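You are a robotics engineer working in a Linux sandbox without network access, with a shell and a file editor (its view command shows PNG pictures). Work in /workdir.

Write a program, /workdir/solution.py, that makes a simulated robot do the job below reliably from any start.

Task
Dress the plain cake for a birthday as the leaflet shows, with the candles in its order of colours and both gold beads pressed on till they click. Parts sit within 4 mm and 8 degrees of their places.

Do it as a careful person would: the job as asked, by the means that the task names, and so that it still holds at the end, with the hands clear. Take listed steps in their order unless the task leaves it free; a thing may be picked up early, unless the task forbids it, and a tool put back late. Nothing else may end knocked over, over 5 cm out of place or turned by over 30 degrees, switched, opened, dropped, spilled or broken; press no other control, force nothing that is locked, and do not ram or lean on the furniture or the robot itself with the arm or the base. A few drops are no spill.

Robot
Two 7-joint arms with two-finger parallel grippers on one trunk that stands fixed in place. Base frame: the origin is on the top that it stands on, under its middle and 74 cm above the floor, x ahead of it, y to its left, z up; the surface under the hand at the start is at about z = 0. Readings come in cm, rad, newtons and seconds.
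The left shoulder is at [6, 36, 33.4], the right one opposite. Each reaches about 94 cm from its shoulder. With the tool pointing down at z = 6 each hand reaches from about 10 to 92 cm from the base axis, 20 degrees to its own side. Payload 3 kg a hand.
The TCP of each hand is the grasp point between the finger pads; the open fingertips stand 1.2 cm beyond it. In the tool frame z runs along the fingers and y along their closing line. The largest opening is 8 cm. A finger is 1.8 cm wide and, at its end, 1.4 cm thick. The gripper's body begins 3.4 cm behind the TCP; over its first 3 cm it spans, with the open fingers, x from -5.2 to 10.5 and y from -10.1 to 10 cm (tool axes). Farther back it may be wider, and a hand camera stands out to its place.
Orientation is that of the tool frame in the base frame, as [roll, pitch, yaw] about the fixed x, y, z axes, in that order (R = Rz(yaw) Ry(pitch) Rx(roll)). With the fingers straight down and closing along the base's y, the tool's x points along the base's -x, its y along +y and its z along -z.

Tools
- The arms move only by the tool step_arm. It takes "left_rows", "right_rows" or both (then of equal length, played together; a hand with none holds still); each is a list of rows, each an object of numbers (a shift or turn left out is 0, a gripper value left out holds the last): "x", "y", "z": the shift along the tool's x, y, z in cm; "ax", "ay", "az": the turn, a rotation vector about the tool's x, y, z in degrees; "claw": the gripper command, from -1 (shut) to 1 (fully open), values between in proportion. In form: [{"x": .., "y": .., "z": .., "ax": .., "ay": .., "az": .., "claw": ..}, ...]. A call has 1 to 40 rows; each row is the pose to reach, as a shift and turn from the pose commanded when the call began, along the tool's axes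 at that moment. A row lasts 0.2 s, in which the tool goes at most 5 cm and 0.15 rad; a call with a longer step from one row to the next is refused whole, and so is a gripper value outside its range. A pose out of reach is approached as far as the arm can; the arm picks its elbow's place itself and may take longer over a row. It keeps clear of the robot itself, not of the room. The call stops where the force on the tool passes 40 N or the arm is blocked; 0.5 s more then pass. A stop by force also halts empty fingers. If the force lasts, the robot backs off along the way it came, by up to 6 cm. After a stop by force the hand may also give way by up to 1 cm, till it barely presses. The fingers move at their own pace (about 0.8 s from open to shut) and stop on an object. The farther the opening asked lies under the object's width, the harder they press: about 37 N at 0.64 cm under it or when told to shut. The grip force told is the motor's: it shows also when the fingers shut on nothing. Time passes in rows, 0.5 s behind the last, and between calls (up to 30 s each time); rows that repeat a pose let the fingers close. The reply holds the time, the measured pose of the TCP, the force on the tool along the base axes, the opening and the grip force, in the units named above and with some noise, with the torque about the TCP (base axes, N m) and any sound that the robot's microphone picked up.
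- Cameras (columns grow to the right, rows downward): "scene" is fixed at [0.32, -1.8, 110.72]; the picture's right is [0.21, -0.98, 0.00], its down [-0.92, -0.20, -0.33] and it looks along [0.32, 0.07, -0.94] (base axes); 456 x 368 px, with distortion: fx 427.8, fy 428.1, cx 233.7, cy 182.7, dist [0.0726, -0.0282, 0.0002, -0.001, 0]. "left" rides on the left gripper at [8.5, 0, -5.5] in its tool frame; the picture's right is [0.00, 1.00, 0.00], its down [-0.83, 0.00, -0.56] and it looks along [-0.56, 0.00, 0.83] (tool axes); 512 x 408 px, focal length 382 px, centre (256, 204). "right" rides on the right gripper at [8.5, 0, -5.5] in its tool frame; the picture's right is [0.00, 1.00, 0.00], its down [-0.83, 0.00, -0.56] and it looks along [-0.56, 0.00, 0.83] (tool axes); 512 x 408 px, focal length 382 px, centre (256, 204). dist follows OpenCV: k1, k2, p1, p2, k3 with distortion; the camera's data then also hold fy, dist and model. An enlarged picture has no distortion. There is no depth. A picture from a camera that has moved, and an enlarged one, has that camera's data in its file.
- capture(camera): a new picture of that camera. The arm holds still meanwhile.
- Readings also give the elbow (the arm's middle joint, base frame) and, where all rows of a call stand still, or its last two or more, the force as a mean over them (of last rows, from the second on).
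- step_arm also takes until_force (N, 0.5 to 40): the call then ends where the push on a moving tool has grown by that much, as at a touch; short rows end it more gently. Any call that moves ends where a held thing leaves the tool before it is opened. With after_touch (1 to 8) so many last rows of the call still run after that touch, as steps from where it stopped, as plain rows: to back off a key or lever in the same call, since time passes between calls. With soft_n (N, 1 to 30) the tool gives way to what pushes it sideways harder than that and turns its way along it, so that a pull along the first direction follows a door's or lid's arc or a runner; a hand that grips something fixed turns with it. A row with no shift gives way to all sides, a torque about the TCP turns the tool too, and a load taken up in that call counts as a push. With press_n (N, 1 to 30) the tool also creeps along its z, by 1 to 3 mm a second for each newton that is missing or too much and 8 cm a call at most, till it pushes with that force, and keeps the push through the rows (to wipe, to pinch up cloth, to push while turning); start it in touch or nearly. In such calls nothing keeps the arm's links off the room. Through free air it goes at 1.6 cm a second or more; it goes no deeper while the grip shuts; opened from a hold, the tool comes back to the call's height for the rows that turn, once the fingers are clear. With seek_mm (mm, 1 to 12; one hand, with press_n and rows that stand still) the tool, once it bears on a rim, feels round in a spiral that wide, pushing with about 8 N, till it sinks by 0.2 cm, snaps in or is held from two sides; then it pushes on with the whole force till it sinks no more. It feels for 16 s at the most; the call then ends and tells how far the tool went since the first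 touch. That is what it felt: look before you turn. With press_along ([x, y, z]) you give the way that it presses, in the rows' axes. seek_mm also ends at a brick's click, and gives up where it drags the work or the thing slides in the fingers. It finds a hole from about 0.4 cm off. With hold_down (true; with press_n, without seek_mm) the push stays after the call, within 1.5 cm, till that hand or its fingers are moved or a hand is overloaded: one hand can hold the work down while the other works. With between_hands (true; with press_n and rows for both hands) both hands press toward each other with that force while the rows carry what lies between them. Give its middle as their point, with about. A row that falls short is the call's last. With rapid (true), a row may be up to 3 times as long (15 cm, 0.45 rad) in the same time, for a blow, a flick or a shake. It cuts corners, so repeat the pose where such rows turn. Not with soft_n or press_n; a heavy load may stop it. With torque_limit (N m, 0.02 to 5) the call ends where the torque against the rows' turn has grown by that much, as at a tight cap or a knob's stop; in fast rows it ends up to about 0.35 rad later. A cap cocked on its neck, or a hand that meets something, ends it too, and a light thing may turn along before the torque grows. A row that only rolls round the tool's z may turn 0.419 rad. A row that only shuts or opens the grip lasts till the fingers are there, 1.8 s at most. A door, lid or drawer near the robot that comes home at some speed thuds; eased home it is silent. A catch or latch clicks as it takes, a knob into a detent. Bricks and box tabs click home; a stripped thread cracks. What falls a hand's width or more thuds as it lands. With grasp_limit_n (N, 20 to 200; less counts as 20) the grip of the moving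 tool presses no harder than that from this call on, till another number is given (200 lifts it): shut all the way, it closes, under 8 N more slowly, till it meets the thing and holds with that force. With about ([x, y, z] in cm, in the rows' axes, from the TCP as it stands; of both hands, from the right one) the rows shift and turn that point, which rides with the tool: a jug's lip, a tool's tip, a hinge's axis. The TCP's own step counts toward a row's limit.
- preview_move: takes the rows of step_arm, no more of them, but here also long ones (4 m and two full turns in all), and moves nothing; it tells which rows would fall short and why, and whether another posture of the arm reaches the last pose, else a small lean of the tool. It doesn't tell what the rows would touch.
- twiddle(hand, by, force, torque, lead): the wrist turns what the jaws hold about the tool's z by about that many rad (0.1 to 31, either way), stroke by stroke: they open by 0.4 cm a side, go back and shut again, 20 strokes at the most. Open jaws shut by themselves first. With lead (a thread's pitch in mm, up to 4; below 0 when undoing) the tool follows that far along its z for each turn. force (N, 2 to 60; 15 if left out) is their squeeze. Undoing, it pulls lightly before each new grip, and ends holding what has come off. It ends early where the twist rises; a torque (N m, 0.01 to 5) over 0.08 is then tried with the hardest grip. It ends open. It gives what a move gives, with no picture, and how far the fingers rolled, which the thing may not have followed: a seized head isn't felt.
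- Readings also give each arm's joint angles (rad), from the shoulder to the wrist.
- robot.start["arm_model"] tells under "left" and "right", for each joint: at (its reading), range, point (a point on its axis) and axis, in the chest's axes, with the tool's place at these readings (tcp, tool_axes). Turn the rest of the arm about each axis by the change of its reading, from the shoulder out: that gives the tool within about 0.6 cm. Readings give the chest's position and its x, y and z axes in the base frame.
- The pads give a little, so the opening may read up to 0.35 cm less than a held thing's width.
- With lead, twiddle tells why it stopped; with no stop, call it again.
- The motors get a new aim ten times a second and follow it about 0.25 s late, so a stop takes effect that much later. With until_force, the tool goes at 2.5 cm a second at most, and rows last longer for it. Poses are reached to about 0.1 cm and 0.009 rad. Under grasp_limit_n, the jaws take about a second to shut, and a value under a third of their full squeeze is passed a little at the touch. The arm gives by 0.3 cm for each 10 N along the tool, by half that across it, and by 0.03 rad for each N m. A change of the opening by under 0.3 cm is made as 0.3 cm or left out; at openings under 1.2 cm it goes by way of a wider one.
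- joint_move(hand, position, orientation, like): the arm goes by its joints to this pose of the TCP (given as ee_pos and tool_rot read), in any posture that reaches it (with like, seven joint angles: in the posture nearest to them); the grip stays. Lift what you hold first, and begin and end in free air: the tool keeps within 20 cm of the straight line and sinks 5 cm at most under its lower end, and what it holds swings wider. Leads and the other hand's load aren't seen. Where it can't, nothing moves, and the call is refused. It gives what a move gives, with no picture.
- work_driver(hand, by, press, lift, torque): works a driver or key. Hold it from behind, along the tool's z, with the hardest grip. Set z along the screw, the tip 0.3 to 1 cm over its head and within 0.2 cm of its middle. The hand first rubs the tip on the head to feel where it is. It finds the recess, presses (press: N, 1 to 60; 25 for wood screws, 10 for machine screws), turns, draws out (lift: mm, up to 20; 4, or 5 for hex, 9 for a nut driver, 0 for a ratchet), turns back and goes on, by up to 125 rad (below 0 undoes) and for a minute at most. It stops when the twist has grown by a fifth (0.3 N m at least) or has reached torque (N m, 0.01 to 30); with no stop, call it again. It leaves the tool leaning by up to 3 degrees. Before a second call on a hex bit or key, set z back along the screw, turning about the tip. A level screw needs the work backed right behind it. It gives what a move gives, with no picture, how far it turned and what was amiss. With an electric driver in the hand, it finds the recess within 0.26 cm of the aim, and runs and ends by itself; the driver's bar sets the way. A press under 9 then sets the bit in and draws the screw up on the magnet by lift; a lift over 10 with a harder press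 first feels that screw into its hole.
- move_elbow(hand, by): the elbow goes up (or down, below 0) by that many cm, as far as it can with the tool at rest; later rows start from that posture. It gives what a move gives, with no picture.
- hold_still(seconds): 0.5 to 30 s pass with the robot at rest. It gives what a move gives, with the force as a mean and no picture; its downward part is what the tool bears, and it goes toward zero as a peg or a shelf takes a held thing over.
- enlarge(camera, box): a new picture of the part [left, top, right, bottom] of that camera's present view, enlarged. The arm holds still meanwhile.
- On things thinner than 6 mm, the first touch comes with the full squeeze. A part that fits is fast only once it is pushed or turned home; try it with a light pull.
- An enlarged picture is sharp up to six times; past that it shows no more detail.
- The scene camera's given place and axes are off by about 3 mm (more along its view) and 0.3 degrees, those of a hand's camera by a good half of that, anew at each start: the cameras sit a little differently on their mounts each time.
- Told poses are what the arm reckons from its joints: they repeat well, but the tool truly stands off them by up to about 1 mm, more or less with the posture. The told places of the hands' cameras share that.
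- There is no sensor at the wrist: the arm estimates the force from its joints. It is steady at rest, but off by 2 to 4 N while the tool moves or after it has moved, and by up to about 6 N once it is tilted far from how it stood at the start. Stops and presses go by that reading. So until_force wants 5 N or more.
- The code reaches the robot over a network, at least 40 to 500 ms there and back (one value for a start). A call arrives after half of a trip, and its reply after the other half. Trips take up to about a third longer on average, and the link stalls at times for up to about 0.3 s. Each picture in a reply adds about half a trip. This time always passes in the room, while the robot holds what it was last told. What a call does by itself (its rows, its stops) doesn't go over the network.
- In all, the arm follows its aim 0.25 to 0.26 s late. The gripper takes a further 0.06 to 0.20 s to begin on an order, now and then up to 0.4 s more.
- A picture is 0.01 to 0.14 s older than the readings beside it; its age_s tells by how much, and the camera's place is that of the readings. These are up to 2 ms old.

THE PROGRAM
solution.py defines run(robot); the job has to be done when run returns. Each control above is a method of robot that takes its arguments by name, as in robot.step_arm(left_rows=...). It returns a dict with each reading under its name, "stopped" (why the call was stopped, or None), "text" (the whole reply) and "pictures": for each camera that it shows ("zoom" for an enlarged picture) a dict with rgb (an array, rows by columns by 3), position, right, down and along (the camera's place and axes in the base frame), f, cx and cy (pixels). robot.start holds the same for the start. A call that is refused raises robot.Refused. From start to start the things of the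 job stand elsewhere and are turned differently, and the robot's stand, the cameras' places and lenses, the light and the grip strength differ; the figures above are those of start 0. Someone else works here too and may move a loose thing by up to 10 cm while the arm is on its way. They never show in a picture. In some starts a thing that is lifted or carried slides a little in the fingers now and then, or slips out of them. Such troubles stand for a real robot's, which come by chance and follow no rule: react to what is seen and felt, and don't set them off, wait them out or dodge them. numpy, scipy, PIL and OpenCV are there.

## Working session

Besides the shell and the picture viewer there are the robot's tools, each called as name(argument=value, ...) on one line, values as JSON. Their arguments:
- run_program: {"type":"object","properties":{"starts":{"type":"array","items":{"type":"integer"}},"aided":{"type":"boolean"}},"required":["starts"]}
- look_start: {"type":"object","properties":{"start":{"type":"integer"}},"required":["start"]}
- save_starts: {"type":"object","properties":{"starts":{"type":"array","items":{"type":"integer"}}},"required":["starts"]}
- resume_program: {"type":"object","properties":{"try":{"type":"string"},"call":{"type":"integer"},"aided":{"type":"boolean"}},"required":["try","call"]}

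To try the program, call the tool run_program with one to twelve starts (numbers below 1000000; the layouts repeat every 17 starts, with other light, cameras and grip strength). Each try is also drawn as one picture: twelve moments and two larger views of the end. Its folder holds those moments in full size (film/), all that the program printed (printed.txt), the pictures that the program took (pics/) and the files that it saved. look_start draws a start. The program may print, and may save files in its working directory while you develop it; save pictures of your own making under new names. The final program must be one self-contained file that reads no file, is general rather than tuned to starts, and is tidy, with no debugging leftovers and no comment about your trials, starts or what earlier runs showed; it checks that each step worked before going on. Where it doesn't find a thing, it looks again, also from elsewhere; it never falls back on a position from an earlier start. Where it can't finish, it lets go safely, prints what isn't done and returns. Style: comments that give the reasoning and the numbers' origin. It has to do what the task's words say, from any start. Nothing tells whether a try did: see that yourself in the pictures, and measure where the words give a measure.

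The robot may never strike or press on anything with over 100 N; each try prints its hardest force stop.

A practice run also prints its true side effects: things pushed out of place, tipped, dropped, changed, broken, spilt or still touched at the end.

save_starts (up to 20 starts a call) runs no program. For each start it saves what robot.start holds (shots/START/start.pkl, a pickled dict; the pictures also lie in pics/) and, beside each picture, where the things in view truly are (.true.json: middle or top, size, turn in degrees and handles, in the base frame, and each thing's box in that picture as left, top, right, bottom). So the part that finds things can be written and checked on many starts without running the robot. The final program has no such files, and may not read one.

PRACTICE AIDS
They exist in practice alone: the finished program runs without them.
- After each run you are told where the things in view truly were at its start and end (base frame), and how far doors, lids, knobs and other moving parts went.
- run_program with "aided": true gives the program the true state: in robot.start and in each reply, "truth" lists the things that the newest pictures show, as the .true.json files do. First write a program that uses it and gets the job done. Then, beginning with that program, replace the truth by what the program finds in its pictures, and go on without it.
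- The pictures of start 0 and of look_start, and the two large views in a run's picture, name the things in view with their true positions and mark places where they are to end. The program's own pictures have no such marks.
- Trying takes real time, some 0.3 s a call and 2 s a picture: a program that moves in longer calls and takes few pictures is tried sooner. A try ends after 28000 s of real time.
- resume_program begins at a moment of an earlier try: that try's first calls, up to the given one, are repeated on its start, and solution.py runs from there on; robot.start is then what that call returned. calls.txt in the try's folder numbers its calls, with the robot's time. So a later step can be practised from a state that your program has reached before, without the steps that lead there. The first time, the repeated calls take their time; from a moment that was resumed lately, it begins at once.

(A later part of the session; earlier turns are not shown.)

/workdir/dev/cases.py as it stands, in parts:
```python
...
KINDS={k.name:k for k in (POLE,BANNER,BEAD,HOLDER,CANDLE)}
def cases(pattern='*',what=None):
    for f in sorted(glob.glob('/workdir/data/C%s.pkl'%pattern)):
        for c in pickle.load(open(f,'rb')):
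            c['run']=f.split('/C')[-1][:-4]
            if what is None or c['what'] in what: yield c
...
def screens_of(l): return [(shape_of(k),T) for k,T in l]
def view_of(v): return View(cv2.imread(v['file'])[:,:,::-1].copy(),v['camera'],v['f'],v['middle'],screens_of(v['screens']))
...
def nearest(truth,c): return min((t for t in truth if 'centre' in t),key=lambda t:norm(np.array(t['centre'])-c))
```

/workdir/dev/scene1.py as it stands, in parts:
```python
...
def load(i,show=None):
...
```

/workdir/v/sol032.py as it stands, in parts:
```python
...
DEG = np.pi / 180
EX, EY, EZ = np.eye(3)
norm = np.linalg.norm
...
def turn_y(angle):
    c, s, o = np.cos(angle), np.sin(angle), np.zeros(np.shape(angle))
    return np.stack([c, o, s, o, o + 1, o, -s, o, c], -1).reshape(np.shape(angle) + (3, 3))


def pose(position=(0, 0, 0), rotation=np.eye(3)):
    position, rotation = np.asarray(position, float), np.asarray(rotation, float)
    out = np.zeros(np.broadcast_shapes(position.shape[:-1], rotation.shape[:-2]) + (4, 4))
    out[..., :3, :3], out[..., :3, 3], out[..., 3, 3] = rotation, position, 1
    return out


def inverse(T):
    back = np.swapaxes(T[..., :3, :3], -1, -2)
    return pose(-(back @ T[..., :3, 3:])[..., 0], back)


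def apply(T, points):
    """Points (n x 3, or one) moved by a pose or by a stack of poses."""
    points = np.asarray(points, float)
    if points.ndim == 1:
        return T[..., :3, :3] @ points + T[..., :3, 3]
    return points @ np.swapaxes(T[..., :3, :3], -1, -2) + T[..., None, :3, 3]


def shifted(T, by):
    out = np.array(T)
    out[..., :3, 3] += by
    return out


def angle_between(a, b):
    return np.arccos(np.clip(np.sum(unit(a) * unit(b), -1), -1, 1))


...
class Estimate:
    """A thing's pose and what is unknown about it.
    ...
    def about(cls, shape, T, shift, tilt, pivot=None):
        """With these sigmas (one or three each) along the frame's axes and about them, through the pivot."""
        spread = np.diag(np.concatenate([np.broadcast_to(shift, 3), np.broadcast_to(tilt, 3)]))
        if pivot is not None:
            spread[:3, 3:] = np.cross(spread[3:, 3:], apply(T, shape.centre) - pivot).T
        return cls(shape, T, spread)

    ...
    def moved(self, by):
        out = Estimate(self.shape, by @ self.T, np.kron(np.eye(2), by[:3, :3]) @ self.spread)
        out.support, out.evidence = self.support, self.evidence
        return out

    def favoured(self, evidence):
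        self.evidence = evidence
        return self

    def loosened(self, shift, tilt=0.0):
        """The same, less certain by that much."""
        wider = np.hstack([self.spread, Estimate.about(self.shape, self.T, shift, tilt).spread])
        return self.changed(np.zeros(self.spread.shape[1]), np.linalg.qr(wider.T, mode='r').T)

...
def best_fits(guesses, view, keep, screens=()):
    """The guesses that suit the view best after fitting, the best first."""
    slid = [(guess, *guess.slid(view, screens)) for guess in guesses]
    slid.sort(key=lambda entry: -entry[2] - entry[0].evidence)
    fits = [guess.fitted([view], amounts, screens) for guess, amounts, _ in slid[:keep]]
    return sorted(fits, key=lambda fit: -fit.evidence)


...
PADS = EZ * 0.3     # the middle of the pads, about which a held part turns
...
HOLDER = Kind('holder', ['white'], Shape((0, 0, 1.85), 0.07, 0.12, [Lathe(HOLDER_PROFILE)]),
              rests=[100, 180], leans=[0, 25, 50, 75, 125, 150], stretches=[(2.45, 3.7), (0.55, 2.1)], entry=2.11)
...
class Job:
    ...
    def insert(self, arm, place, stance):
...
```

```bash
cd /workdir && cat dev/cases.py dev/gather.py dev/why.py; ls data | head -50; cat dev/hooks.py | head -120
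```

```text
from lib import *
import glob,types
KINDS={k.name:k for k in (POLE,BANNER,BEAD,HOLDER,CANDLE)}
def cases(pattern='*',what=None):
    for f in sorted(glob.glob('/workdir/data/C%s.pkl'%pattern)):
        for c in pickle.load(open(f,'rb')):
            c['run']=f.split('/C')[-1][:-4]
            if what is None or c['what'] in what: yield c
def case(run,what,n): return next(c for c in cases(run,[what]) if c['n']>=n)
def shape_of(k):
    if isinstance(k,int): return BOARDS[k].shape
    if isinstance(k,str): return globals()[k].shape if k.lower() in KINDS else globals()[k]
    return Shape((0,0,-5),1,1,[Block(*b) for b in k])
def screens_of(l): return [(shape_of(k),T) for k,T in l]
def view_of(v): return View(cv2.imread(v['file'])[:,:,::-1].copy(),v['camera'],v['f'],v['middle'],screens_of(v['screens']))
def job_of(d):
    sc=Scene((0.3,-1.8,110.7)); sc.leaflet=Estimate.about(LEAFLET,d['leaflet'],.1,.01); sc.cake=Thing(Estimate.about(cake_top(),d['cake'],.05,.005),EZ); sc.tray=d['tray']
    sc.boards={BOARDS[i]:T for i,T in d['boards'].items()}; sc.barred=[b for b in d['barred'] if isinstance(b,tuple) and np.shape(b[1])==(7,)]
    job=Job.__new__(Job); job.scene=sc; job.lay_out(CANDLE_COLOURS); job.shunned=[]
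    for k,c,T,r,pl,origin,crowded,failures in d['parts']:
        p=Part(KINDS[k],c,Estimate.about(KINDS[k].shape,T,.05,.01),r); p.origin,p.crowded,p.failures=origin,crowded,failures; sc.parts.append(p)
        for q in job.places:
            if q.name==pl: q.part,p.place=p,q
    return job
def nearest(truth,c): return min((t for t in truth if 'centre' in t),key=lambda t:norm(np.array(t['centre'])-c))
"""python3 dev/gather.py RUN... : replays runs with their own program, saves plain cases to data/C<run>.pkl"""
import sys; sys.path.insert(0,'/workdir')
from dev.replay import *
def gather(run):
    G=program(run,True); D=G['_D']; out=[]; rec=records(run); job=[None]
    KN={id(G[k].shape):k for k in ('POLE','BANNER','BEAD','HOLDER','CANDLE')}
    def sh(s):
        if id(s) in KN: return KN[id(s)]
        for i,b in enumerate(G['BOARDS']):
            if s is b.shape: return i
        for k in ('TRAY','CAKE_BULK'):
            if s is G[k]: return k
        return [(b.low,b.high) for b in s.solids]
    scr=lambda l:[(sh(s),T) for s,T in l]
    def vw(v):
        n=D.n
        while not (not isinstance(rec[n][2],str) and rec[n][2]['pictures']): n-=1
        return dict(file=list(rec[n][2]['pictures'].values())[0]['file'],camera=v.camera,f=v.f,middle=v.middle,screens=scr(v.screens))
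    def scene():
        j=job[0]; sc=j.scene
        return dict(leaflet=sc.leaflet.T,cake=sc.cake.estimate.T,tray=sc.tray,boards={G['BOARDS'].index(b):T for b,T in sc.boards.items()},
          parts=[(p.kind.name,p.colour,p.estimate.T,p.racked,p.place.name if p.place else None,p.origin,p.crowded,p.failures) for p in sc.parts],barred=list(sc.barred),
          arms={s:dict(joints=a.joints,opening=a.opening,tool=a.tool,part=a.part and (a.part.kind.name,a.part.colour,a.part.origin,a.part.crowded),grip=a.part and tuple(a.grip),held=a.part and a.held.T) for s,a in j.arms.items()})
    def wrap(cls,name,f):
        f0=getattr(cls,name); setattr(cls,name,lambda *a,**k:f(f0,*a,**k))
    def init(f0,s,robot): job[0]=s; f0(s,robot)
    wrap(G['Job'],'__init__',init)
    def shut(f0,s,part,grip):
        f0(s,part,grip); out.append(dict(what='shut',n=D.n,side=s.side,kind=part.kind.name,held=s.held.T,spread=s.held.spread,tool=s.tool,opening=s.opening,width=grip.width,rough=grip.rough))
    wrap(G['Arm'],'shut_on',shut)
    def see(f0,s,arm,view,screens):
        c=dict(what='load',n=D.n,side=arm.side,kind=arm.part.kind.name,prior=(arm.held.T,arm.held.spread),tool=arm.tool,view=vw(view),screens=scr(screens),truth=D.truth)
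        r=f0(s,arm,view,screens); c['after']=arm.held.T; out.append(c); return r
    wrap(G['Job'],'see_load',see)
    def follow(f0,s,view,screens,*a,**k):
        c=dict(what='follow',n=D.n,kind=getattr(getattr(s,'kind',0),'name','cake'),prior=(s.estimate.T,s.estimate.spread),eye=s.eye,view=vw(view),screens=scr(screens),truth=D.truth,stray=a[0] if a else None,caller=sys._getframe(2).f_code.co_name)
        r=f0(s,view,screens,*a,**k); c['after']=s.estimate.T; c['ok']=r; out.append(c); return r
    wrap(G['Thing'],'follow',follow)
    def sits(f0,s,view,part,place):
        c=dict(what='sits',n=D.n,place=place.name,view=vw(view),scene=scene(),truth=D.truth,caller=sys._getframe(3).f_code.co_name)
        c['ok']=r=f0(s,view,part,place); out.append(c); return r
    wrap(G['Job'],'sits',sits)
    def picking(f0,s):
        out.append(dict(what='picking',n=D.n,scene=scene(),part=s.scene.parts.index(s.part),goal=s.goal,shunned=list(s.shunned),truth=D.truth))
        c=out[-1]; r=f0(s); c['plan']=r and (r[0],r[1].held,r[2].tool); return r
    wrap(G['Planner'],'picking',picking)
    def advance(f0,s,place):
        if any(a.part for a in s.arms.values()): out.append(dict(what='advance',n=D.n,scene=scene(),place=place.name,shunned=list(s.shunned)))
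        return f0(s,place)
    wrap(G['Job'],'advance',advance)
    play(run,G); pickle.dump(out,open('/workdir/data/C%s.pkl'%run,'wb')); print(run,len(out),D.n,len(rec)-1,flush=True)
for r in sys.argv[1:]:
    try: gather(r)
    except Exception as e: print(r,'failed',repr(e))
from cases import *
import collections
def setup(c):
    job=job_of(c['scene']); part=job.scene.parts[c['part']]; return job,part,Planner(job.scene,part,c['goal'],[])
def plot(job,part,f='/workdir/v/p.png',R=22,tools=()):
    c=part.estimate.centre; x,y=np.meshgrid(np.linspace(R,-R,440)+c[0],np.linspace(R,-R,440)+c[1],indexing='ij'); im=np.full(x.shape+(3,),255,np.uint8); w=job.scene.world()
    for z,col in ((0.3,(200,200,160)),(1.5,(150,200,150)),(3.0,(100,160,220)),(6,(60,60,220)),(12,(120,0,120))):
        p=np.stack([x,y,0*x+z],-1); m=w.room_to_prisms(p,1)<=0
        for b in w.balls:
            if abs(b[2]-z)<b[3]+0.5: m|=np.hypot(x-b[0],y-b[1])<b[3]
        im[m]=col
    for b in part.balls(): cv2.circle(im,(int((R-(b[1]-c[1]))*220/R),int((R-(b[0]-c[0]))*220/R)),int(b[3]*220/R),(0,0,0),-1)
    return im
def why(c):
    job,part,pl=setup(c); kind=part.kind; T=job.scene.grounded(part); print(c['run'],c['n'],kind.name,part.estimate.centre.round(1),'tilt %.0f'%(angle_between(T[:3,2],EZ)/DEG),'crowded',part.crowded,'places',[p[:2] for p in pl.open_places])
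    for name,grips,TT in (('proper',kind.grips,kind.squared(T)),('rough',kind.rough_grips(T,40000),T)):
        st=Stances(pl.world,kind,TT,grips,1.5); room=st.world.hand_room(st.tools.reshape(-1,4,4),st.openings.repeat(st.tools.shape[1]),2)
        print(' ',name,len(grips.cost),'tips ok',(room[0]>.12).sum(),'hand ok',(room.min(0)>.12).sum(),{s:int(np.isfinite(st.costs[s]).sum()) for s in SHOULDER},end=' ')
        for s in SHOULDER:
            idx=list(cheapest(st.costs[s],60)); good=[(r,sp) for r,sp in idx if st.checked(s,r,sp)]
            g=lambda r: grips.at(r)._replace(held=kind.centred(grips.held[r])) if name=='rough' else grips.at(r)
            print(s,'checked %d/%d'%(len(good),len(idx)),'lay',sum(pl.laying_down(s,g(r)) is not None for r,sp in good[:5]),end='; ')
        print()
    return plot(job,part)
if __name__=='__main__':
    ims=[why(case(a.split(':')[0],'picking',int(a.split(':')[1]))) for a in sys.argv[1:]]
    cv2.imwrite('/workdir/v/p.png',np.hstack(ims))
C029_start0.pkl
C029_start12.pkl
C029_start7.pkl
C030_start1.pkl
C030_start2.pkl
C030_start3.pkl
C030_start5.pkl
C030_start6.pkl
C030_start7.pkl
C030_start8.pkl
C032_start10.pkl
C032_start11.pkl
C032_start13.pkl
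C032_start14.pkl
C032_start15.pkl
C032_start16.pkl
C032_start2.pkl
C032_start4.pkl
C032_start9.pkl
C34.pkl
C36.pkl
C37.pkl
C41.pkl
C45.pkl
E029_start0.pkl
E029_start12.pkl
E030_start1.pkl
E030_start2.pkl
E030_start3.pkl
E030_start4.pkl
E030_start5.pkl
E030_start6.pkl
E030_start7.pkl
E030_start8.pkl
L0.pkl
L1.pkl
L10.pkl
L11.pkl
L12.pkl
L13.pkl
L14.pkl
L15.pkl
L16.pkl
L2.pkl
L3.pkl
L4.pkl
L5.pkl
L6.pkl
L7.pkl
L8.pkl
# ---- DEV HOOKS
import time as _time, pickle as _pickle, traceback as _tb, sys as _sys
np.set_printoptions(precision=2, suppress=True, linewidth=200)
class _D: t=0; n=0; rec=[]; f=None; depth=0; truth=[]; quiet=False
def _log(*a):
    if _D.f is None: _D.f=open('log.txt','w')
    print('%4d %5.0f %4.0f'%(_D.n,_D.t,_time.process_time()),' '*_D.depth+' '.join(str(x) for x in a),file=_D.f,flush=True)
class _Rec:
    def __init__(s,robot):
        s.robot,s.Refused,s.start=robot,robot.Refused,robot.start
        _D.rec.append(('start',{},robot.start))
    def __getattr__(s,name):
        def call(**k):
            _D.n+=1
            try: r=getattr(s.robot,name)(**k)
            except s.Refused as e:
                _D.rec.append((name,k,str(e))); _log('REFUSED',name,e); raise
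            _D.t=r.get('time',_D.t)
            if r.get('truth'): _D.truth=r['truth']
            if r.get('stopped'): _log('STOPPED',name,r['stopped'])
            for l in r['text'].split('\n'):
                if 'heard' in l: _log('HEARD',l)
            _D.rec.append((name,k,{**r,'pictures':{c:{**p,'rgb':None} for c,p in r.get('pictures',{}).items()}}))
            return r
        return call
def _est(e): return '%s t%.0f s%.2f e%.1f'%(e.centre,angle_between(e.T[:3,2],EZ)/DEG,e.support,e.evidence)
def _err(e):
    c=[t for t in _D.truth if 'centre' in t]
    if not c: return ''
    t=min(c,key=lambda t:norm(np.array(t['centre'])-e.centre)); d=e.centre-t['centre']
    return 'err %s t%s'%(d,t.get('tilt')) if norm(d)<3 else 'err ?'
def _wrap(cls,name,before=None,after=None):
    f=getattr(cls,name)
    def g(*a,**k):
        if before: _log(name,before(*a,**k)); _D.depth+=1
        try: r=f(*a,**k)
        except Trouble as e:
            if not getattr(e,'logged',0): _log('TROUBLE in',name,e); e.logged=1
            raise
        finally:
            if before: _D.depth-=1
        if after: _log(name,'->',after(r,*a,**k))
        return r
    setattr(cls,name,g)
def _tilt(T): return '%s p%.0f y%.0f'%(T[:3,3].round(1),angle_between(T[:3,2],-EZ)/DEG,np.arctan2(-T[1,0],-T[0,0])/DEG)
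_wrap(Job,'fill',lambda s,p:'===== '+p.name)
_wrap(Job,'find_leaflet',lambda s:'',lambda r,s:(r,_est(s.scene.leaflet)))
_wrap(Job,'survey',lambda s:'',lambda r,s:(_est(s.scene.cake.estimate),len(s.scene.boards),[p.colour for p in s.scene.parts]))
_wrap(Job,'examine',None,lambda r,s,arm,spot,k,c:'%s %s %s'%(c,spot,[_est(p.estimate) for p in s.scene.parts[-1:] if norm((p.estimate.centre-spot)[:2])<3]))
_wrap(Job,'study',lambda s,p:p.kind.name+' '+_est(p.estimate),lambda r,s,p:_est(p.estimate)+' '+_err(p.estimate))
_wrap(Job,'inspect',lambda s:'')
_wrap(Job,'pick',lambda s,p,pl:p.kind.name)
_wrap(Job,'go_look',None,lambda r,*a,**k:r.side+' '+_tilt(r.tool))
_wrap(Job,'see_load',None,lambda r,s,arm,*a:'%s s%.2f d%s a%.1f %s'%(r,arm.held.support,arm.held.centre-apply(arm.grip.held,arm.held.shape.centre),angle_between(arm.held.T[:3,2],arm.grip.held[:3,2])/DEG,_err(arm.held.moved(arm.tool))))
_wrap(Job,'hand_over',lambda s,g,m:g.side)
_wrap(Job,'lay_down',lambda s,a,st:a.side+' '+_tilt(st.tool))
_wrap(Job,'insert',lambda s,a,p,st:a.side+' '+_tilt(st.tool))
_wrap(Job,'press_bead',None,lambda r,s,arm,home:(r,arm.tool[2,3]-home[2,3]))
_wrap(Job,'push_home',None,lambda r,s,arm,k,home:(r,(arm.tool-home)[:3,3],arm.force))
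_wrap(Job,'sits',None,lambda r,s,v,p,pl:(pl.name,r,_est(p.estimate),p.estimate.centre-apply(pl.goal(s.scene),p.kind.shape.centre),_err(p.estimate)))
_wrap(Planner,'picking',None,lambda r,s:r and '%s %s held %s a%.0f rise %s'%(r[0],_tilt(r[2].tool),r[1].held[:3,3],angle_between(r[1].held[:3,2],-EZ)/DEG,r[2].away))
_wrap(Arm,'shut_on',None,lambda r,s,p,g:'%.2f of %.2f'%(s.opening,g.width))
_follow=Thing.follow
def _f(s,view,*a,**k):
    c=s.estimate.centre; r=_follow(s,view,*a,**k)
    _log('follow',getattr(getattr(s,'kind',0),'name','cake'),r,'d',s.estimate.centre-c,_est(s.estimate),_err(s.estimate) if hasattr(s,'kind') else ''); return r
Thing.follow=_f
_run=run
def run(robot):
    try: (globals().get('probe') or _run)(_Rec(robot))
    except Exception: _log(_tb.format_exc()); print(_tb.format_exc()[-500:])
    finally:
        _log('END')
        if not _D.quiet: _pickle.dump(_D.rec,open('rec.pkl','wb'))
```

```bash
cd /workdir/dev && cat > /workdir/v/a1.py <<'E'
import sys; sys.path.insert(0,'/workdir/dev')
from cases import *
np.set_printoptions(precision=2,suppress=True,linewidth=200)
cs=list(cases('03*',['load','shut']))
print(len(cs)); 
import collections
print(collections.Counter((c['what'],c['kind']) for c in cs))
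c=next(c for c in cs if c['what']=='load' and c['kind']=='holder')
print(nearest(c['truth'],apply(c['tool']@c['after'],HOLDER.shape.centre)))
# true slide per case: truth centre in the tool frame less that planned
last={}
for c in cs:
    k=KINDS[c['kind']]; key=(c['run'],c['side'])
    if c['what']=='shut': last[key]=[c['held'],None]; continue
    est=apply(c['tool']@c['after'],k.shape.centre); t=nearest(c['truth'],est)
    tc=apply(inverse(c['tool']),np.array(t['centre'])); pl=apply(last[key][0],k.shape.centre)
    e=apply(c['after'],k.shape.centre)-tc
    prev=last[key][1] if last[key][1] is not None else pl
    if norm(tc-prev)>0.25 or norm(e)>0.3: print(c['run'],c['n'],c['kind'],'first' if last[key][1] is None else 'later','moved',tc-prev,'tilt',t.get('tilt'),'err',e,'est tilt %.0f'%(angle_between((c['tool']@c['after'])[:3,2],EZ)/DEG))
    last[key][1]=tc
E
python3 /workdir/v/a1.py
```

```text
993
Counter({('load', 'candle'): 232, ('load', 'holder'): 228, ('shut', 'holder'): 135, ('load', 'pole'): 88, ('shut', 'candle'): 86, ('load', 'bead'): 80, ('load', 'banner'): 62, ('shut', 'pole'): 32, ('shut', 'bead'): 32, ('shut', 'banner'): 18})
{'name': 'candle holder', 'centre': [31.1, -10.2, 12.3], 'size': [2.1, 2.1, 3.7], 'yaw': -51.0, 'tilt': 1, 'foot_top_z': [10.5, 14.2]}
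030_start1 143 banner first moved [-0.01  0.05  0.38] tilt 1 err [ 0.08 -0.05 -0.26] est tilt 2
030_start1 148 banner later moved [0.08 0.01 0.07] tilt 1 err [ 0.06 -0.04 -0.3 ] est tilt 0
030_start1 180 bead first moved [-0.1  -0.05  0.29] tilt 1 err [ 0.21  0.04 -0.18] est tilt 2
030_start1 564 holder first moved [-0.19 -0.05  0.19] tilt 0 err [ 0.16  0.05 -0.17] est tilt 1
030_start2 159 banner first moved [-0.08  0.06  0.07] tilt 1 err [-0.   -0.06 -0.31] est tilt 3
030_start2 166 banner later moved [ 0.02 -0.01  0.03] tilt 2 err [ 0.04 -0.04 -0.32] est tilt 0
030_start2 420 holder first moved [ 0.41 -0.11 -0.03] tilt 12 err [-0.01  0.1   0.08] est tilt 11
030_start2 462 holder first moved [ 0.22  0.06 -0.13] tilt 0 err [-0.21 -0.07  0.13] est tilt 0
030_start3 536 holder first moved [ 0.16 -0.05  0.45] tilt 0 err [-0.    0.05  0.09] est tilt 1
030_start5 591 candle first moved [0.13 0.02 1.6 ] tilt 0 err [-0.25 -0.02 -1.6 ] est tilt 3
030_start5 650 candle first moved [ 0.23  0.03 -0.79] tilt 4 err [-0.35 -0.03  0.77] est tilt 3
030_start5 653 candle later moved [-0.02 -0.04 -0.08] tilt 7 err [-0.02  0.01  0.65] est tilt 4
030_start5 655 candle later moved [0.02 0.06 0.09] tilt 4 err [-0.08 -0.06  0.43] est tilt 4
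030_start5 664 candle later moved [-0.02 -0.1  -0.06] tilt 10 err [0.03 0.05 0.46] est tilt 2
030_start5 667 candle later moved [ 0.05  0.   -0.02] tilt 8 err [-0.04  0.04  0.47] est tilt 0
030_start5 669 candle later moved [-0.02  0.01  0.  ] tilt 8 err [-0.01  0.03  0.47] est tilt 0
030_start5 772 candle first moved [ 0.23  0.05 -0.13] tilt 1 err [-0.2  -0.05  0.1 ] est tilt 1
030_start7 114 pole first moved [ 0.25 -0.   -0.1 ] tilt 0 err [-0.21 -0.    0.09] est tilt 1
030_start7 168 banner later moved [-0.06  0.04  0.02] tilt 2 err [-0.02 -0.   -0.32] est tilt 0
030_start7 170 banner later moved [ 0.05 -0.03  0.01] tilt 2 err [-0.07  0.03 -0.36] est tilt 0
030_start8 114 pole later moved [-0.   -0.02 -0.03] tilt 2 err [-0.19 -0.01  0.28] est tilt 0
030_start8 149 banner later moved [ 0.03  0.03 -0.  ] tilt 1 err [-0.01  0.02 -0.32] est tilt 3
032_start10 80 pole first moved [ 0.16 -0.03 -0.23] tilt 2 err [-0.27  0.02  0.21] est tilt 0
032_start10 83 pole later moved [-0.02  0.04  0.05] tilt 1 err [-0.27 -0.02  0.18] est tilt 0
032_start10 107 pole later moved [ 0.04 -0.01  0.02] tilt 2 err [-0.26  0.08  0.18] est tilt 0
032_start10 109 pole later moved [0.   0.01 0.  ] tilt 2 err [-0.27  0.06  0.19] est tilt 0
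032_start10 436 holder first moved [ 0.09 -0.16 -0.14] tilt 1 err [-0.62  0.15 -0.07] est tilt 14
032_start11 87 pole first moved [ 0.09 -0.08 -0.29] tilt 2 err [-0.24  0.09  0.26] est tilt 1
032_start11 90 pole later moved [-0.05 -0.03 -0.03] tilt 2 err [-0.21  0.12  0.31] est tilt 0
032_start11 111 pole first moved [ 0.18 -0.13 -0.18] tilt 1 err [-0.13  0.13  0.15] est tilt 1
032_start11 114 pole later moved [ 0.01 -0.05 -0.07] tilt 2 err [-0.18  0.18  0.3 ] est tilt 0
032_start11 116 pole later moved [ 0.01  0.02 -0.01] tilt 2 err [-0.21  0.16  0.34] est tilt 0
032_start11 145 banner first moved [ 0.1  -0.01 -0.02] tilt 2 err [0.02 0.02 1.14] est tilt 9
032_start11 147 banner later moved [-0.1  -0.08 -0.04] tilt 2 err [0.15 0.1  1.36] est tilt 10
032_start11 154 banner later moved [ 0.05  0.06 -0.01] tilt 12 err [0.21 0.04 1.57] est tilt 3
032_start11 156 banner later moved [-0.01 -0.09 -0.04] tilt 12 err [0.26 0.16 1.82] est tilt 4
032_start11 159 banner later moved [0.03 0.02 0.04] tilt 17 err [-1.05  0.17  3.26] est tilt 22
032_start11 166 banner later moved [0.11 0.09 0.05] tilt 6 err [-1.01  0.03  2.07] est tilt 2
032_start11 168 banner later moved [0.03 0.02 0.03] tilt 6 err [-0.11 -0.    1.68] est tilt 17
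032_start11 209 banner later moved [-0.01  0.    0.01] tilt 2 err [ 0.06  0.01 -0.3 ] est tilt 0
032_start11 601 holder first moved [ 0.02 -0.08 -0.18] tilt 3 err [-0.85  0.09  0.27] est tilt 15
032_start11 678 holder first moved [-0.11 -0.01  0.24] tilt 37 err [ 0.11  0.01 -0.24] est tilt 33
032_start13 223 bead first moved [ 0.13  0.05 -0.28] tilt 1 err [-0.16 -0.05  0.23] est tilt 0
032_start14 142 banner first moved [ 0.29  0.02 -0.07] tilt 0 err [-0.13 -0.03 -0.15] est tilt 1
032_start14 362 holder first moved [ 0.01 -0.01 -0.04] tilt 0 err [-0.95  0.01  0.24] est tilt 11
032_start14 365 holder later moved [-0.    0.01 -0.02] tilt 11 err [-0.91  0.    0.22] est tilt 0
032_start14 367 holder later moved [ 0.06 -0.   -0.02] tilt 12 err [-0.94  0.01  0.22] est tilt 0
032_start14 373 holder later moved [-0.09  0.01  0.05] tilt 12 err [-0.83 -0.    0.15] est tilt 0
032_start14 376 holder later moved [ 0.   -0.05 -0.05] tilt 12 err [-0.82  0.04  0.19] est tilt 0
032_start14 387 holder later moved [ 0.05 -0.   -0.02] tilt 9 err [-0.82  0.04  0.07] est tilt 4
032_start14 530 holder first moved [-0.02  0.04  0.1 ] tilt 0 err [-0.98 -0.02  0.23] est tilt 11
032_start14 533 holder later moved [-0.07  0.   -0.  ] tilt 11 err [-0.86 -0.03  0.18] est tilt 1
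032_start15 116 pole first moved [ 0.23 -0.03 -0.28] tilt 1 err [-0.21  0.02  0.26] est tilt 0
032_start16 113 pole later moved [-0.02 -0.07 -0.02] tilt 2 err [-0.26  0.05  0.15] est tilt 0
032_start16 516 holder later moved [ 0.03 -0.09  0.01] tilt 1 err [-1.05  0.09  0.28] est tilt 10
032_start16 700 candle later moved [-0.27 -0.1   0.13] tilt 4 err [ 0.19  0.03 -0.13] est tilt 0
032_start16 703 candle later moved [ 0.04 -0.    0.01] tilt 4 err [ 0.6   0.07 -0.3 ] est tilt 10
032_start16 705 candle later moved [ 0.01  0.07 -0.04] tilt 14 err [ 0.93  0.02 -0.49] est tilt 8
032_start16 761 candle first moved [ 0.19 -0.07 -0.19] tilt 8 err [-0.03  0.07  0.03] est tilt 6
032_start2 145 banner later moved [ 0.02 -0.03  0.03] tilt 2 err [ 0.1   0.02 -0.31] est tilt 3
032_start4 110 pole later moved [-0.02 -0.02 -0.02] tilt 2 err [-0.2  -0.04  0.22] est tilt 0
032_start4 145 banner later moved [0.08 0.05 0.02] tilt 1 err [-0.13 -0.   -0.29] est tilt 4
032_start4 148 banner later moved [-0.05 -0.02  0.03] tilt 2 err [-0.07  0.02 -0.32] est tilt 0
032_start4 150 banner later moved [-0.01 -0.03  0.  ] tilt 2 err [-0.04  0.05 -0.33] est tilt 0
032_start9 83 pole first moved [ 0.1   0.05 -0.29] tilt 1 err [-0.26 -0.06  0.23] est tilt 1
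032_start9 86 pole later moved [-0.05 -0.05  0.08] tilt 2 err [-0.24 -0.01  0.19] est tilt 0
032_start9 88 pole later moved [-0.03  0.03 -0.05] tilt 2 err [-0.22 -0.04  0.27] est tilt 0
032_start9 437 holder first moved [ 0.    0.05 -0.03] tilt 0 err [-0.87 -0.05  0.18] est tilt 12
032_start9 442 holder later moved [ 0.02 -0.08  0.07] tilt 12 err [-0.86  0.04  0.08] est tilt 0
032_start9 445 holder later moved [ 0.03 -0.01 -0.07] tilt 12 err [-0.88  0.04  0.14] est tilt 0
032_start9 489 holder first moved [ 0.29  0.06 -0.01] tilt 1 err [-0.13 -0.06  0.24] est tilt 6
032_start9 614 holder later moved [ 0.13 -0.04 -0.03] tilt 1 err [-0.28  0.05  0.14] est tilt 1
032_start9 616 holder later moved [-0.04 -0.   -0.03] tilt 1 err [-0.28  0.05  0.2 ] est tilt 0
```

```bash
cd /workdir/dev && cat > /workdir/v/a2.py <<'E'
import sys; sys.path.insert(0,'/workdir/dev')
from cases import *
from multiprocessing import Pool
cv2.setNumThreads(1)
np.set_printoptions(precision=2,suppress=True,linewidth=200)
def seqs():
    out=[];last={}
    for c in cases('03*',['load','shut']):
        key=(c['run'],c['side'])
        if c['what']=='shut': last[key]=[c]; out.append(last[key])
        else: last[key].append(c)
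    return [s for s in out if len(s)>1]
def run(seq):
    k=KINDS[seq[0]['kind']]; held=Estimate(k.shape,seq[0]['held'],seq[0]['spread']); out=[]
    for c in seq[1:]:
        view,screens,tool=view_of(c['view']),screens_of(c['screens']),c['tool']
        t=nearest(c['truth'],apply(tool@c['after'],k.shape.centre)); tc=apply(inverse(tool),np.array(t['centre']))
        swivel=k.swivel*DEG
        narrow=best_fits([held.loosened(0.01,0.1*DEG).favoured(0).moved(tool)],view,1,screens)[0]
        guesses=[]
        slides=[0*EZ]+[way*far for way in (EZ,held.T[:3,2],-held.T[:3,2]) for far in (0.8,1.6)]
        for slide,step in itertools.product(slides,range(-4,5)):
            T=pose(PADS+slide,turn_y(3.3*step*swivel))@shifted(held.T,-PADS)
            g=Estimate.about(held.shape,T,(0.3,0.02,0.3),(0.5*DEG,1.7*swivel,0.5*DEG),PADS)
            guesses.append(g.favoured(-0.2*norm(slide)-0.05*abs(step)))
        wides=best_fits([g.moved(tool) for g in guesses],view,8,screens)
        f=lambda e:dict(T=inverse(tool)@e.T,s=e.support,e=e.evidence,x=e.exposed,err=apply(inverse(tool),e.centre)-tc,tilt=angle_between(e.T[:3,2],EZ)/DEG)
        out.append(dict(run=c['run'],n=c['n'],kind=c['kind'],ttilt=t.get('tilt'),narrow=f(narrow),wides=[f(w) for w in wides]))
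        # oracle: go on with the narrow one unless it is clearly wrong
        cands=[narrow,wides[0]]; errs=[norm(f(e)['err'])+0.02*abs(f(e)['tilt']-(t.get('tilt') or 0)) for e in cands]
        held=cands[int(errs[1]<errs[0]-0.25)].moved(inverse(tool))
    return out
if __name__=='__main__':
    with Pool(2) as p: res=sum(p.map(run,seqs(),4),[])
    pickle.dump(res,open('/workdir/data/a2.pkl','wb')); print(len(res))
E
time python3 /workdir/v/a2.py; cat > /workdir/v/a3.py <<'E'
import pickle,numpy as np
from numpy.linalg import norm
np.set_printoptions(precision=2,suppress=True,linewidth=200)
for r in pickle.load(open('/workdir/data/a2.pkl','rb')):
    n,w=r['narrow'],r['wides'][0]
    d=norm(n['err']-w['err']); da=abs(n['tilt']-w['tilt'])
    if (d>0.25 or da>4) and w['e']>n['e']-0.3 or norm(n['err'])>0.42:
        print(r['run'][2:],r['n'],r['kind'],'t',r['ttilt'],'| N %s t%.0f s%.2f e%.1f x%.0f'%(n['err'],n['tilt'],n['s'],n['e'],n['x']),'| W %s t%.0f s%.2f e%.1f x%.0f'%(w['err'],w['tilt'],w['s'],w['e'],w['x']))
E
python3 /workdir/v/a3.py | sed 's/  */ /g'
```

```text
690
0_start1 143 banner t 1 | N [ 0.06 -0.05 -0.36] t2 s0.74 e17.5 x52 | W [-0.06 -0.05 -0.09] t1 s0.92 e27.0 x55
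0_start1 183 bead t 3 | N [ 0.22 0.02 -0.13] t1 s0.76 e1.6 x5 | W [-0.02 0.02 0.08] t0 s0.77 e1.4 x4
0_start1 434 holder t 0 | N [-0. 0.04 0.04] t0 s0.59 e2.5 x13 | W [-0.9 0.02 0.26] t12 s0.64 e3.0 x14
0_start1 504 holder t 2 | N [-0.09 0.02 0.01] t0 s0.57 e2.2 x13 | W [-0.92 0.03 0.21] t11 s0.60 e2.5 x14
0_start1 506 holder t 2 | N [-0.03 0.05 0.06] t0 s0.55 e1.9 x13 | W [-0.87 0.06 0.26] t11 s0.59 e2.5 x14
0_start1 564 holder t 0 | N [ 0.16 0.05 -0.17] t1 s0.54 e1.6 x13 | W [-0.86 0.06 0.18] t11 s0.59 e2.3 x14
0_start1 567 holder t 1 | N [ 0.17 -0.02 -0.11] t0 s0.51 e1.1 x13 | W [-0.9 -0.02 0.29] t10 s0.53 e1.5 x15
0_start1 569 holder t 0 | N [ 0.12 0.06 -0.16] t0 s0.51 e1.2 x13 | W [-0.93 0.06 0.22] t10 s0.54 e1.8 x15
0_start1 597 candle t 1 | N [-0.17 -0.02 0.06] t0 s0.76 e4.5 x12 | W [-0.12 -0.02 0.11] t7 s0.77 e4.7 x13
0_start1 599 candle t 1 | N [-0.17 0.01 0.05] t0 s0.77 e4.6 x12 | W [-0.14 0. 0.1 ] t6 s0.76 e4.7 x13
0_start1 653 candle t 0 | N [-0.1 -0.08 0.05] t0 s0.69 e3.8 x13 | W [-0.01 -0.08 0.08] t5 s0.75 e4.7 x14
0_start1 728 candle t 1 | N [-0.06 -0.01 -0.07] t0 s0.70 e4.5 x15 | W [-0.39 -0.02 0.06] t7 s0.72 e4.7 x15
0_start2 637 candle t 1 | N [-0.03 -0.04 0.07] t0 s0.78 e5.0 x13 | W [ 0.11 -0.04 -0.6 ] t6 s0.82 e5.2 x13
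0_start2 663 candle t 1 | N [-0.03 0.05 0.07] t0 s0.82 e5.6 x13 | W [0.09 0.05 0.13] t5 s0.82 e5.7 x14
0_start3 536 holder t 0 | N [-0.16 0.05 -0.39] t1 s0.27 e-2.1 x15 | W [-0.15 0.05 0.24] t1 s0.69 e4.5 x16
0_start3 539 holder t 1 | N [-0.13 0.02 -0.43] t2 s0.24 e-2.4 x15 | W [-0.16 0.02 0.22] t1 s0.65 e3.9 x16
0_start3 541 holder t 1 | N [-0.12 0.03 -0.41] t1 s0.24 e-2.5 x15 | W [-0.14 0.04 0.23] t1 s0.66 e4.0 x16
0_start3 593 candle t 0 | N [-0.06 -0.03 0.09] t1 s0.72 e3.4 x11 | W [ 0.17 -0.02 -0.03] t2 s0.74 e3.5 x11
0_start3 624 candle t 0 | N [-0. -0.05 0.03] t0 s0.76 e4.2 x12 | W [ 0.12 -0.05 0.07] t5 s0.73 e3.9 x12
0_start5 338 holder t 1 | N [-0.14 0.05 0.04] t1 s0.57 e2.2 x13 | W [-0.95 0.05 0.2 ] t12 s0.60 e2.5 x14
0_start5 341 holder t 3 | N [-0.06 0.03 0.01] t0 s0.58 e2.5 x13 | W [-0.86 0.02 0.17] t10 s0.60 e2.6 x14
0_start5 460 holder t 1 | N [-0.04 -0.05 0.07] t0 s0.67 e3.6 x14 | W [-0.87 -0.03 0.23] t11 s0.69 e3.8 x14
0_start5 462 holder t 1 | N [-0.09 -0.08 0.04] t0 s0.67 e3.6 x13 | W [-0.91 -0.07 0.2 ] t11 s0.68 e3.7 x14
0_start5 591 candle t 0 | N [-0.25 -0.02 -1.6 ] t3 s0.65 e2.0 x8 | W [-0.14 -0.01 0.04] t1 s0.80 e5.0 x13
0_start5 650 candle t 4 | N [-0.35 -0.03 0.77] t3 s0.79 e4.7 x12 | W [-0.25 -0.03 0.59] t2 s0.80 e5.0 x13
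0_start5 653 candle t 7 | N [-0.32 0. 0.83] t0 s0.79 e4.8 x12 | W [-0.02 0.01 0.65] t4 s0.86 e5.7 x13
0_start5 655 candle t 4 | N [ 0.01 -0.05 0.5 ] t0 s0.74 e4.3 x13 | W [-0.11 -0.05 0.42] t4 s0.81 e5.0 x13
0_start5 664 candle t 10 | N [0.05 0.05 0.54] t5 s0.74 e4.2 x12 | W [-0.05 0.05 0.51] t3 s0.82 e5.2 x12
0_start5 667 candle t 8 | N [0.01 0.05 0.54] t3 s0.76 e4.6 x13 | W [0.18 0.05 0.48] t7 s0.82 e5.4 x13
0_start5 669 candle t 8 | N [0.05 0.04 0.53] t3 s0.78 e4.8 x13 | W [0.17 0.03 0.46] t7 s0.81 e5.4 x13
0_start6 807 candle t 0 | N [-0.03 0. 0.07] t0 s0.71 e3.9 x12 | W [ 0.02 -0. 0.11] t5 s0.69 e3.7 x13
0_start6 809 candle t 0 | N [-0. -0.03 0.03] t0 s0.70 e3.7 x12 | W [ 0.1 -0.03 0.05] t5 s0.71 e3.9 x13
0_start6 838 candle t 1 | N [-0.13 0.1 0.07] t0 s0.79 e5.1 x13 | W [-0.2 0.1 0.32] t6 s0.80 e5.1 x14
0_start6 1025 holder t 4 | N [ 0.14 0.02 -0.08] t0 s0.60 e2.9 x15 | W [-0.08 0.02 0.11] t2 s0.67 e3.7 x15
0_start6 1027 holder t 4 | N [ 0.17 0.03 -0.09] t0 s0.62 e3.2 x15 | W [-0.03 0.03 0.08] t1 s0.67 e3.6 x15
0_start6 1053 candle t 0 | N [ 0.01 0.03 -0.02] t0 s0.79 e5.5 x14 | W [ 0.16 0.03 -0.05] t7 s0.78 e5.5 x15
0_start6 1055 candle t 0 | N [ 0.08 0.07 -0.04] t0 s0.82 e5.8 x14 | W [ 0.19 0.07 -0.05] t5 s0.82 e5.9 x14
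0_start7 493 holder t 1 | N [ 0.01 0.08 -0. ] t1 s0.56 e2.1 x14 | W [-0.91 0.08 0.26] t11 s0.58 e2.4 x15
0_start7 526 candle t 1 | N [-0.11 -0.08 0.08] t0 s0.85 e4.9 x11 | W [-0.03 -0.08 0.14] t4 s0.80 e4.6 x12
0_start7 581 candle t 1 | N [-0.03 0.02 -0.04] t0 s0.80 e4.8 x12 | W [0.12 0.01 0.04] t5 s0.77 e4.9 x14
0_start7 646 candle t 1 | N [-0.13 -0.06 -0.01] t1 s0.78 e5.4 x14 | W [ 0.03 -0.07 -0.09] t9 s0.77 e5.4 x15
0_start7 648 candle t 0 | N [-0.14 0.05 -0.02] t0 s0.78 e5.4 x14 | W [ 0.04 0.04 -0.12] t9 s0.76 e5.3 x15
0_start8 147 banner t 1 | N [ 0.02 0.02 -0.04] t1 s0.76 e15.6 x45 | W [ 0. 0.05 -0.29] t3 s0.82 e16.3 x40
0_start8 464 holder t 1 | N [-0.04 0.1 0.09] t0 s0.51 e1.4 x13 | W [-0.96 0.1 0.34] t10 s0.56 e1.9 x14
0_start8 552 candle t 0 | N [ 0.02 0.03 -0.07] t0 s0.78 e4.7 x12 | W [ 0.13 0.03 -0.01] t8 s0.79 e4.9 x13
0_start8 554 candle t 0 | N [ 0. 0.01 -0.07] t0 s0.79 e4.8 x12 | W [ 0.12 0.01 -0.01] t6 s0.79 e4.9 x13
0_start8 614 candle t 1 | N [-0.04 -0.02 -0.11] t0 s0.76 e5.2 x15 | W [-0.32 -0.03 0.02] t5 s0.76 e5.0 x14
0_start8 616 candle t 0 | N [-0.03 -0.03 -0.11] t0 s0.77 e5.3 x15 | W [ 0.15 -0.03 -0.17] t9 s0.74 e5.1 x15
2_start10 436 holder t 1 | N [-0.18 0.15 0.06] t3 s0.57 e2.2 x13 | W [-0.62 0.15 -0.07] t14 s0.61 e2.7 x14
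2_start10 643 holder t 1 | N [-0.06 -0.05 -0.06] t1 s0.61 e2.8 x14 | W [-0.95 -0.04 0.2 ] t12 s0.62 e2.9 x14
2_start10 737 candle t 1 | N [ 0.07 -0.09 0.01] t0 s0.78 e4.4 x12 | W [-0.06 -0.09 0.33] t6 s0.81 e4.9 x13
2_start10 767 candle t 1 | N [-0.06 0.02 0. ] t0 s0.85 e6.6 x15 | W [-0.09 0.01 -0.13] t6 s0.87 e6.8 x15
2_start11 166 banner t 6 | N [-0.14 0.03 0. ] t6 s0.77 e22.9 x64 | W [-0.14 0.02 0.68] t8 s0.80 e25.1 x63
2_start11 168 banner t 6 | N [-0.16 0. -0.03] t6 s0.82 e24.8 x60 | W [ 0.05 -0. 1.23] t18 s0.78 e28.7 x79
2_start11 505 holder t 0 | N [ 0.13 -0.03 -0.02] t2 s0.63 e2.8 x16 | W [-0.09 -0.03 0.19] t0 s0.67 e4.3 x16
2_start11 508 holder t 0 | N [ 0.13 -0.13 -0.04] t1 s0.64 e3.6 x16 | W [-0.08 -0.13 0.15] t1 s0.67 e4.3 x17
2_start11 601 holder t 3 | N [-0.07 0.08 0.17] t3 s0.52 e1.5 x13 | W [-0.85 0.09 0.27] t15 s0.60 e2.5 x14
2_start11 643 holder t 1 | N [0.06 0.03 0.01] t1 s0.42 e0.3 x13 | W [-0.87 0.03 0.22] t13 s0.44 e0.3 x15
2_start11 678 holder t 37 | N [ 0.17 0.01 -0.13] t35 s0.31 e-0.3 x2 | W [-0.73 -0.04 -0.33] t32 s0.50 e0.0 x2
2_start11 779 candle t 1 | N [-0.17 -0.1 0.07] t2 s0.77 e4.4 x12 | W [-0.39 -0.1 0.39] t2 s0.81 e4.6 x13
2_start11 784 candle t 2 | N [-0.12 -0.06 0.14] t3 s0.75 e4.4 x12 | W [ 0.16 -0.06 0.23] t5 s0.75 e4.8 x14
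2_start13 477 holder t 2 | N [-0.04 0.03 0.03] t1 s0.55 e2.0 x14 | W [-0.96 0.03 0.28] t11 s0.56 e2.2 x15
2_start13 508 candle t 1 | N [ 0.05 -0.03 0.05] t0 s0.77 e4.3 x12 | W [ 0.16 -0.04 0.08] t6 s0.78 e4.6 x12
2_start13 559 candle t 1 | N [ 0.04 -0.1 0.12] t1 s0.76 e4.2 x12 | W [ 0.26 -0.1 -0.38] t2 s0.80 e4.1 x11
2_start13 564 candle t 1 | N [ 0.07 -0.06 0.07] t0 s0.74 e4.0 x12 | W [ 0.21 -0.07 0.08] t6 s0.73 e4.0 x12
2_start13 621 candle t 0 | N [-0.01 -0.04 -0.02] t0 s0.77 e5.0 x14 | W [ 0.15 -0.04 -0.1 ] t9 s0.76 e5.0 x14
2_start13 623 candle t 1 | N [-0.01 -0.03 -0.01] t0 s0.78 e5.3 x14 | W [ 0.18 -0.03 -0.11] t9 s0.75 e5.2 x15
2_start14 144 banner t 0 | N [-0.1 -0.02 0.06] t4 s0.68 e12.8 x47 | W [-0.04 -0.02 -0.18] t1 s0.88 e22.2 x47
2_start14 147 banner t 1 | N [-0.2 -0. 0.12] t5 s0.67 e12.5 x47 | W [-0.15 -0. -0.14] t0 s0.89 e22.7 x47
2_start14 362 holder t 0 | N [-0.08 0.01 -0.01] t2 s0.59 e2.5 x13 | W [-0.95 0.01 0.24] t11 s0.64 e3.0 x14
2_start14 365 holder t 11 | N [-0.08 0. 0.02] t10 s0.59 e2.5 x13 | W [-0.88 -0. 0.17] t2 s0.66 e3.3 x14
2_start14 367 holder t 12 | N [-0.13 0.01 0.05] t10 s0.63 e3.0 x13 | W [-0.94 0. 0.19] t1 s0.67 e3.5 x14
2_start14 387 holder t 9 | N [-0.09 0.04 0.05] t10 s0.53 e1.5 x13 | W [-0.61 0.04 -0.09] t4 s0.65 e3.2 x14
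2_start14 426 holder t 71 | N [-0.06 0.07 -0.03] t58 s0.46 e0.1 x3 | W [-0.17 0.06 0.06] t71 s0.64 e0.8 x4
2_start14 530 holder t 0 | N [-0. -0.03 -0.08] t0 s0.55 e1.9 x14 | W [-0.98 -0.02 0.23] t11 s0.59 e2.5 x14
2_start14 533 holder t 11 | N [ 0.07 -0.02 -0.08] t10 s0.54 e1.8 x13 | W [-0.81 -0.04 0.11] t2 s0.57 e2.1 x14
2_start14 612 candle t 1 | N [ 0.04 0.02 -0.05] t0 s0.80 e5.2 x13 | W [0.1 0.02 0.05] t5 s0.78 e5.1 x14
2_start14 614 candle t 1 | N [-0.04 0.03 -0.05] t0 s0.78 e5.1 x13 | W [0.04 0.03 0.05] t5 s0.79 e5.2 x14
2_start14 697 candle t 1 | N [-0.12 0.02 0.09] t0 s0.82 e5.3 x13 | W [-0.38 0.02 0.41] t5 s0.82 e5.5 x14
2_start15 489 holder t 61 | N [-0.18 0.16 0.09] t61 s0.56 e0.3 x3 | W [-0.89 0.09 0.47] t68 s0.58 e0.3 x3
2_start15 546 holder t 0 | N [0. 0.04 0.06] t1 s0.54 e1.8 x13 | W [-0.78 0.06 0.17] t13 s0.57 e2.1 x14
2_start15 549 holder t 2 | N [-0.04 -0.01 -0.04] t0 s0.50 e1.4 x14 | W [-0.81 0.01 0.08] t12 s0.55 e1.9 x14
2_start15 551 holder t 2 | N [-0.01 0.03 0.01] t0 s0.52 e1.6 x14 | W [-0.78 0.05 0.12] t12 s0.55 e1.9 x14
2_start15 633 candle t 1 | N [0.05 0.03 0.11] t1 s0.76 e3.7 x11 | W [ 0.27 0.02 -0.05] t2 s0.78 e3.9 x10
2_start16 514 holder t 1 | N [-0.05 -0.01 0.01] t0 s0.53 e1.6 x13 | W [-1.01 0. 0.28] t11 s0.56 e1.9 x14
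2_start16 516 holder t 1 | N [-0.09 0.08 0.01] t0 s0.54 e1.8 x13 | W [-1.05 0.09 0.28] t10 s0.59 e2.3 x14
2_start16 551 holder t 0 | N [ 0.05 0.06 -0.1 ] t0 s0.62 e2.6 x13 | W [-0.15 0.06 0.05] t1 s0.61 e2.7 x13
2_start16 580 candle t 1 | N [-0.18 0.04 0.08] t0 s0.85 e4.9 x11 | W [-0.01 0.04 0.12] t4 s0.82 e4.9 x12
2_start16 636 candle t 1 | N [-0.07 -0.04 0.15] t0 s0.76 e4.2 x12 | W [ 0.12 -0.04 0.12] t6 s0.81 e5.0 x12
2_start16 703 candle t 4 | N [ 0.14 0.04 -0.13] t0 s0.58 e2.6 x14 | W [ 0.6 0.07 -0.3 ] t10 s0.68 e4.0 x15
2_start16 705 candle t 14 | N [ 0.12 -0.03 -0.08] t10 s0.57 e2.4 x14 | W [ 0.93 0.02 -0.49] t8 s0.79 e5.5 x15
2_start16 864 candle t 1 | N [ 0.17 0.04 -0.15] t0 s0.77 e4.0 x11 | W [-0.18 0.04 0.18] t1 s0.80 e4.1 x11
2_start2 189 bead t 2 | N [ 0.08 0.01 -0.02] t0 s0.61 e0.8 x4 | W [ 0.07 0.01 -0.02] t4 s0.71 e1.1 x4
2_start2 489 holder t 0 | N [ 0.05 -0.01 -0. ] t1 s0.61 e2.7 x14 | W [-0.89 -0.02 0.3 ] t11 s0.60 e2.8 x15
2_start2 519 candle t 0 | N [-0.1 0.08 0.11] t0 s0.83 e4.9 x12 | W [0.08 0.09 0.14] t4 s0.80 e4.7 x12
2_start2 573 candle t 1 | N [-0.12 0.03 0.1 ] t0 s0.80 e5.3 x13 | W [0.04 0.03 0.14] t5 s0.82 e5.8 x14
2_start2 585 candle t 1 | N [-0.13 0.04 0.12] t0 s0.79 e5.2 x13 | W [0.02 0.04 0.17] t5 s0.82 e5.7 x14
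2_start2 587 candle t 1 | N [-0.13 0.01 0.12] t0 s0.80 e5.4 x13 | W [0.07 0.02 0.17] t6 s0.81 e5.7 x14
2_start2 640 candle t 0 | N [-0.04 0.02 0.1 ] t0 s0.83 e6.4 x15 | W [0.12 0.02 0.04] t8 s0.81 e6.2 x15
2_start4 145 banner t 1 | N [-0.14 -0. -0.07] t1 s0.63 e7.4 x33 | W [-0.21 -0. -0.59] t7 s0.68 e8.8 x34
2_start4 148 banner t 2 | N [-0.09 0.02 -0.12] t3 s0.62 e7.2 x33 | W [-0.16 0.02 -0.61] t3 s0.70 e9.5 x34
2_start4 150 banner t 2 | N [-0.07 0.05 -0.12] t3 s0.61 e6.8 x33 | W [-0.14 0.05 -0.62] t3 s0.70 e9.5 x34
2_start4 496 holder t 96 | N [-0.06 -0.04 0.15] t96 s0.56 e1.0 x6 | W [-0.15 -0.04 0.02] t89 s0.63 e1.2 x6
2_start4 749 candle t 0 | N [-0.08 -0.05 -0.01] t0 s0.82 e4.8 x12 | W [ 0.05 -0.05 0.04] t4 s0.79 e4.6 x12
2_start9 437 holder t 0 | N [-0.05 -0.05 -0. ] t1 s0.64 e3.2 x13 | W [-0.87 -0.05 0.18] t12 s0.69 e3.7 x14
2_start9 442 holder t 12 | N [-0.07 0.03 -0.08] t11 s0.68 e3.7 x13 | W [-0.88 0.04 0.1 ] t0 s0.73 e4.2 x14
2_start9 445 holder t 12 | N [-0.1 0.04 -0.01] t11 s0.64 e3.2 x13 | W [-0.65 0.05 -0.03] t1 s0.69 e3.8 x14
2_start9 489 holder t 1 | N [-0.1 -0.06 0.12] t2 s0.62 e2.4 x15 | W [-0.13 -0.06 0.24] t6 s0.65 e3.5 x15
2_start9 752 candle t 1 | N [-0.03 -0.05 0.04] t0 s0.82 e5.2 x12 | W [ 0.22 -0.04 0.1 ] t9 s0.78 e5.2 x14
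real	2m45.611s
user	5m23.906s
sys	0m1.754s
```

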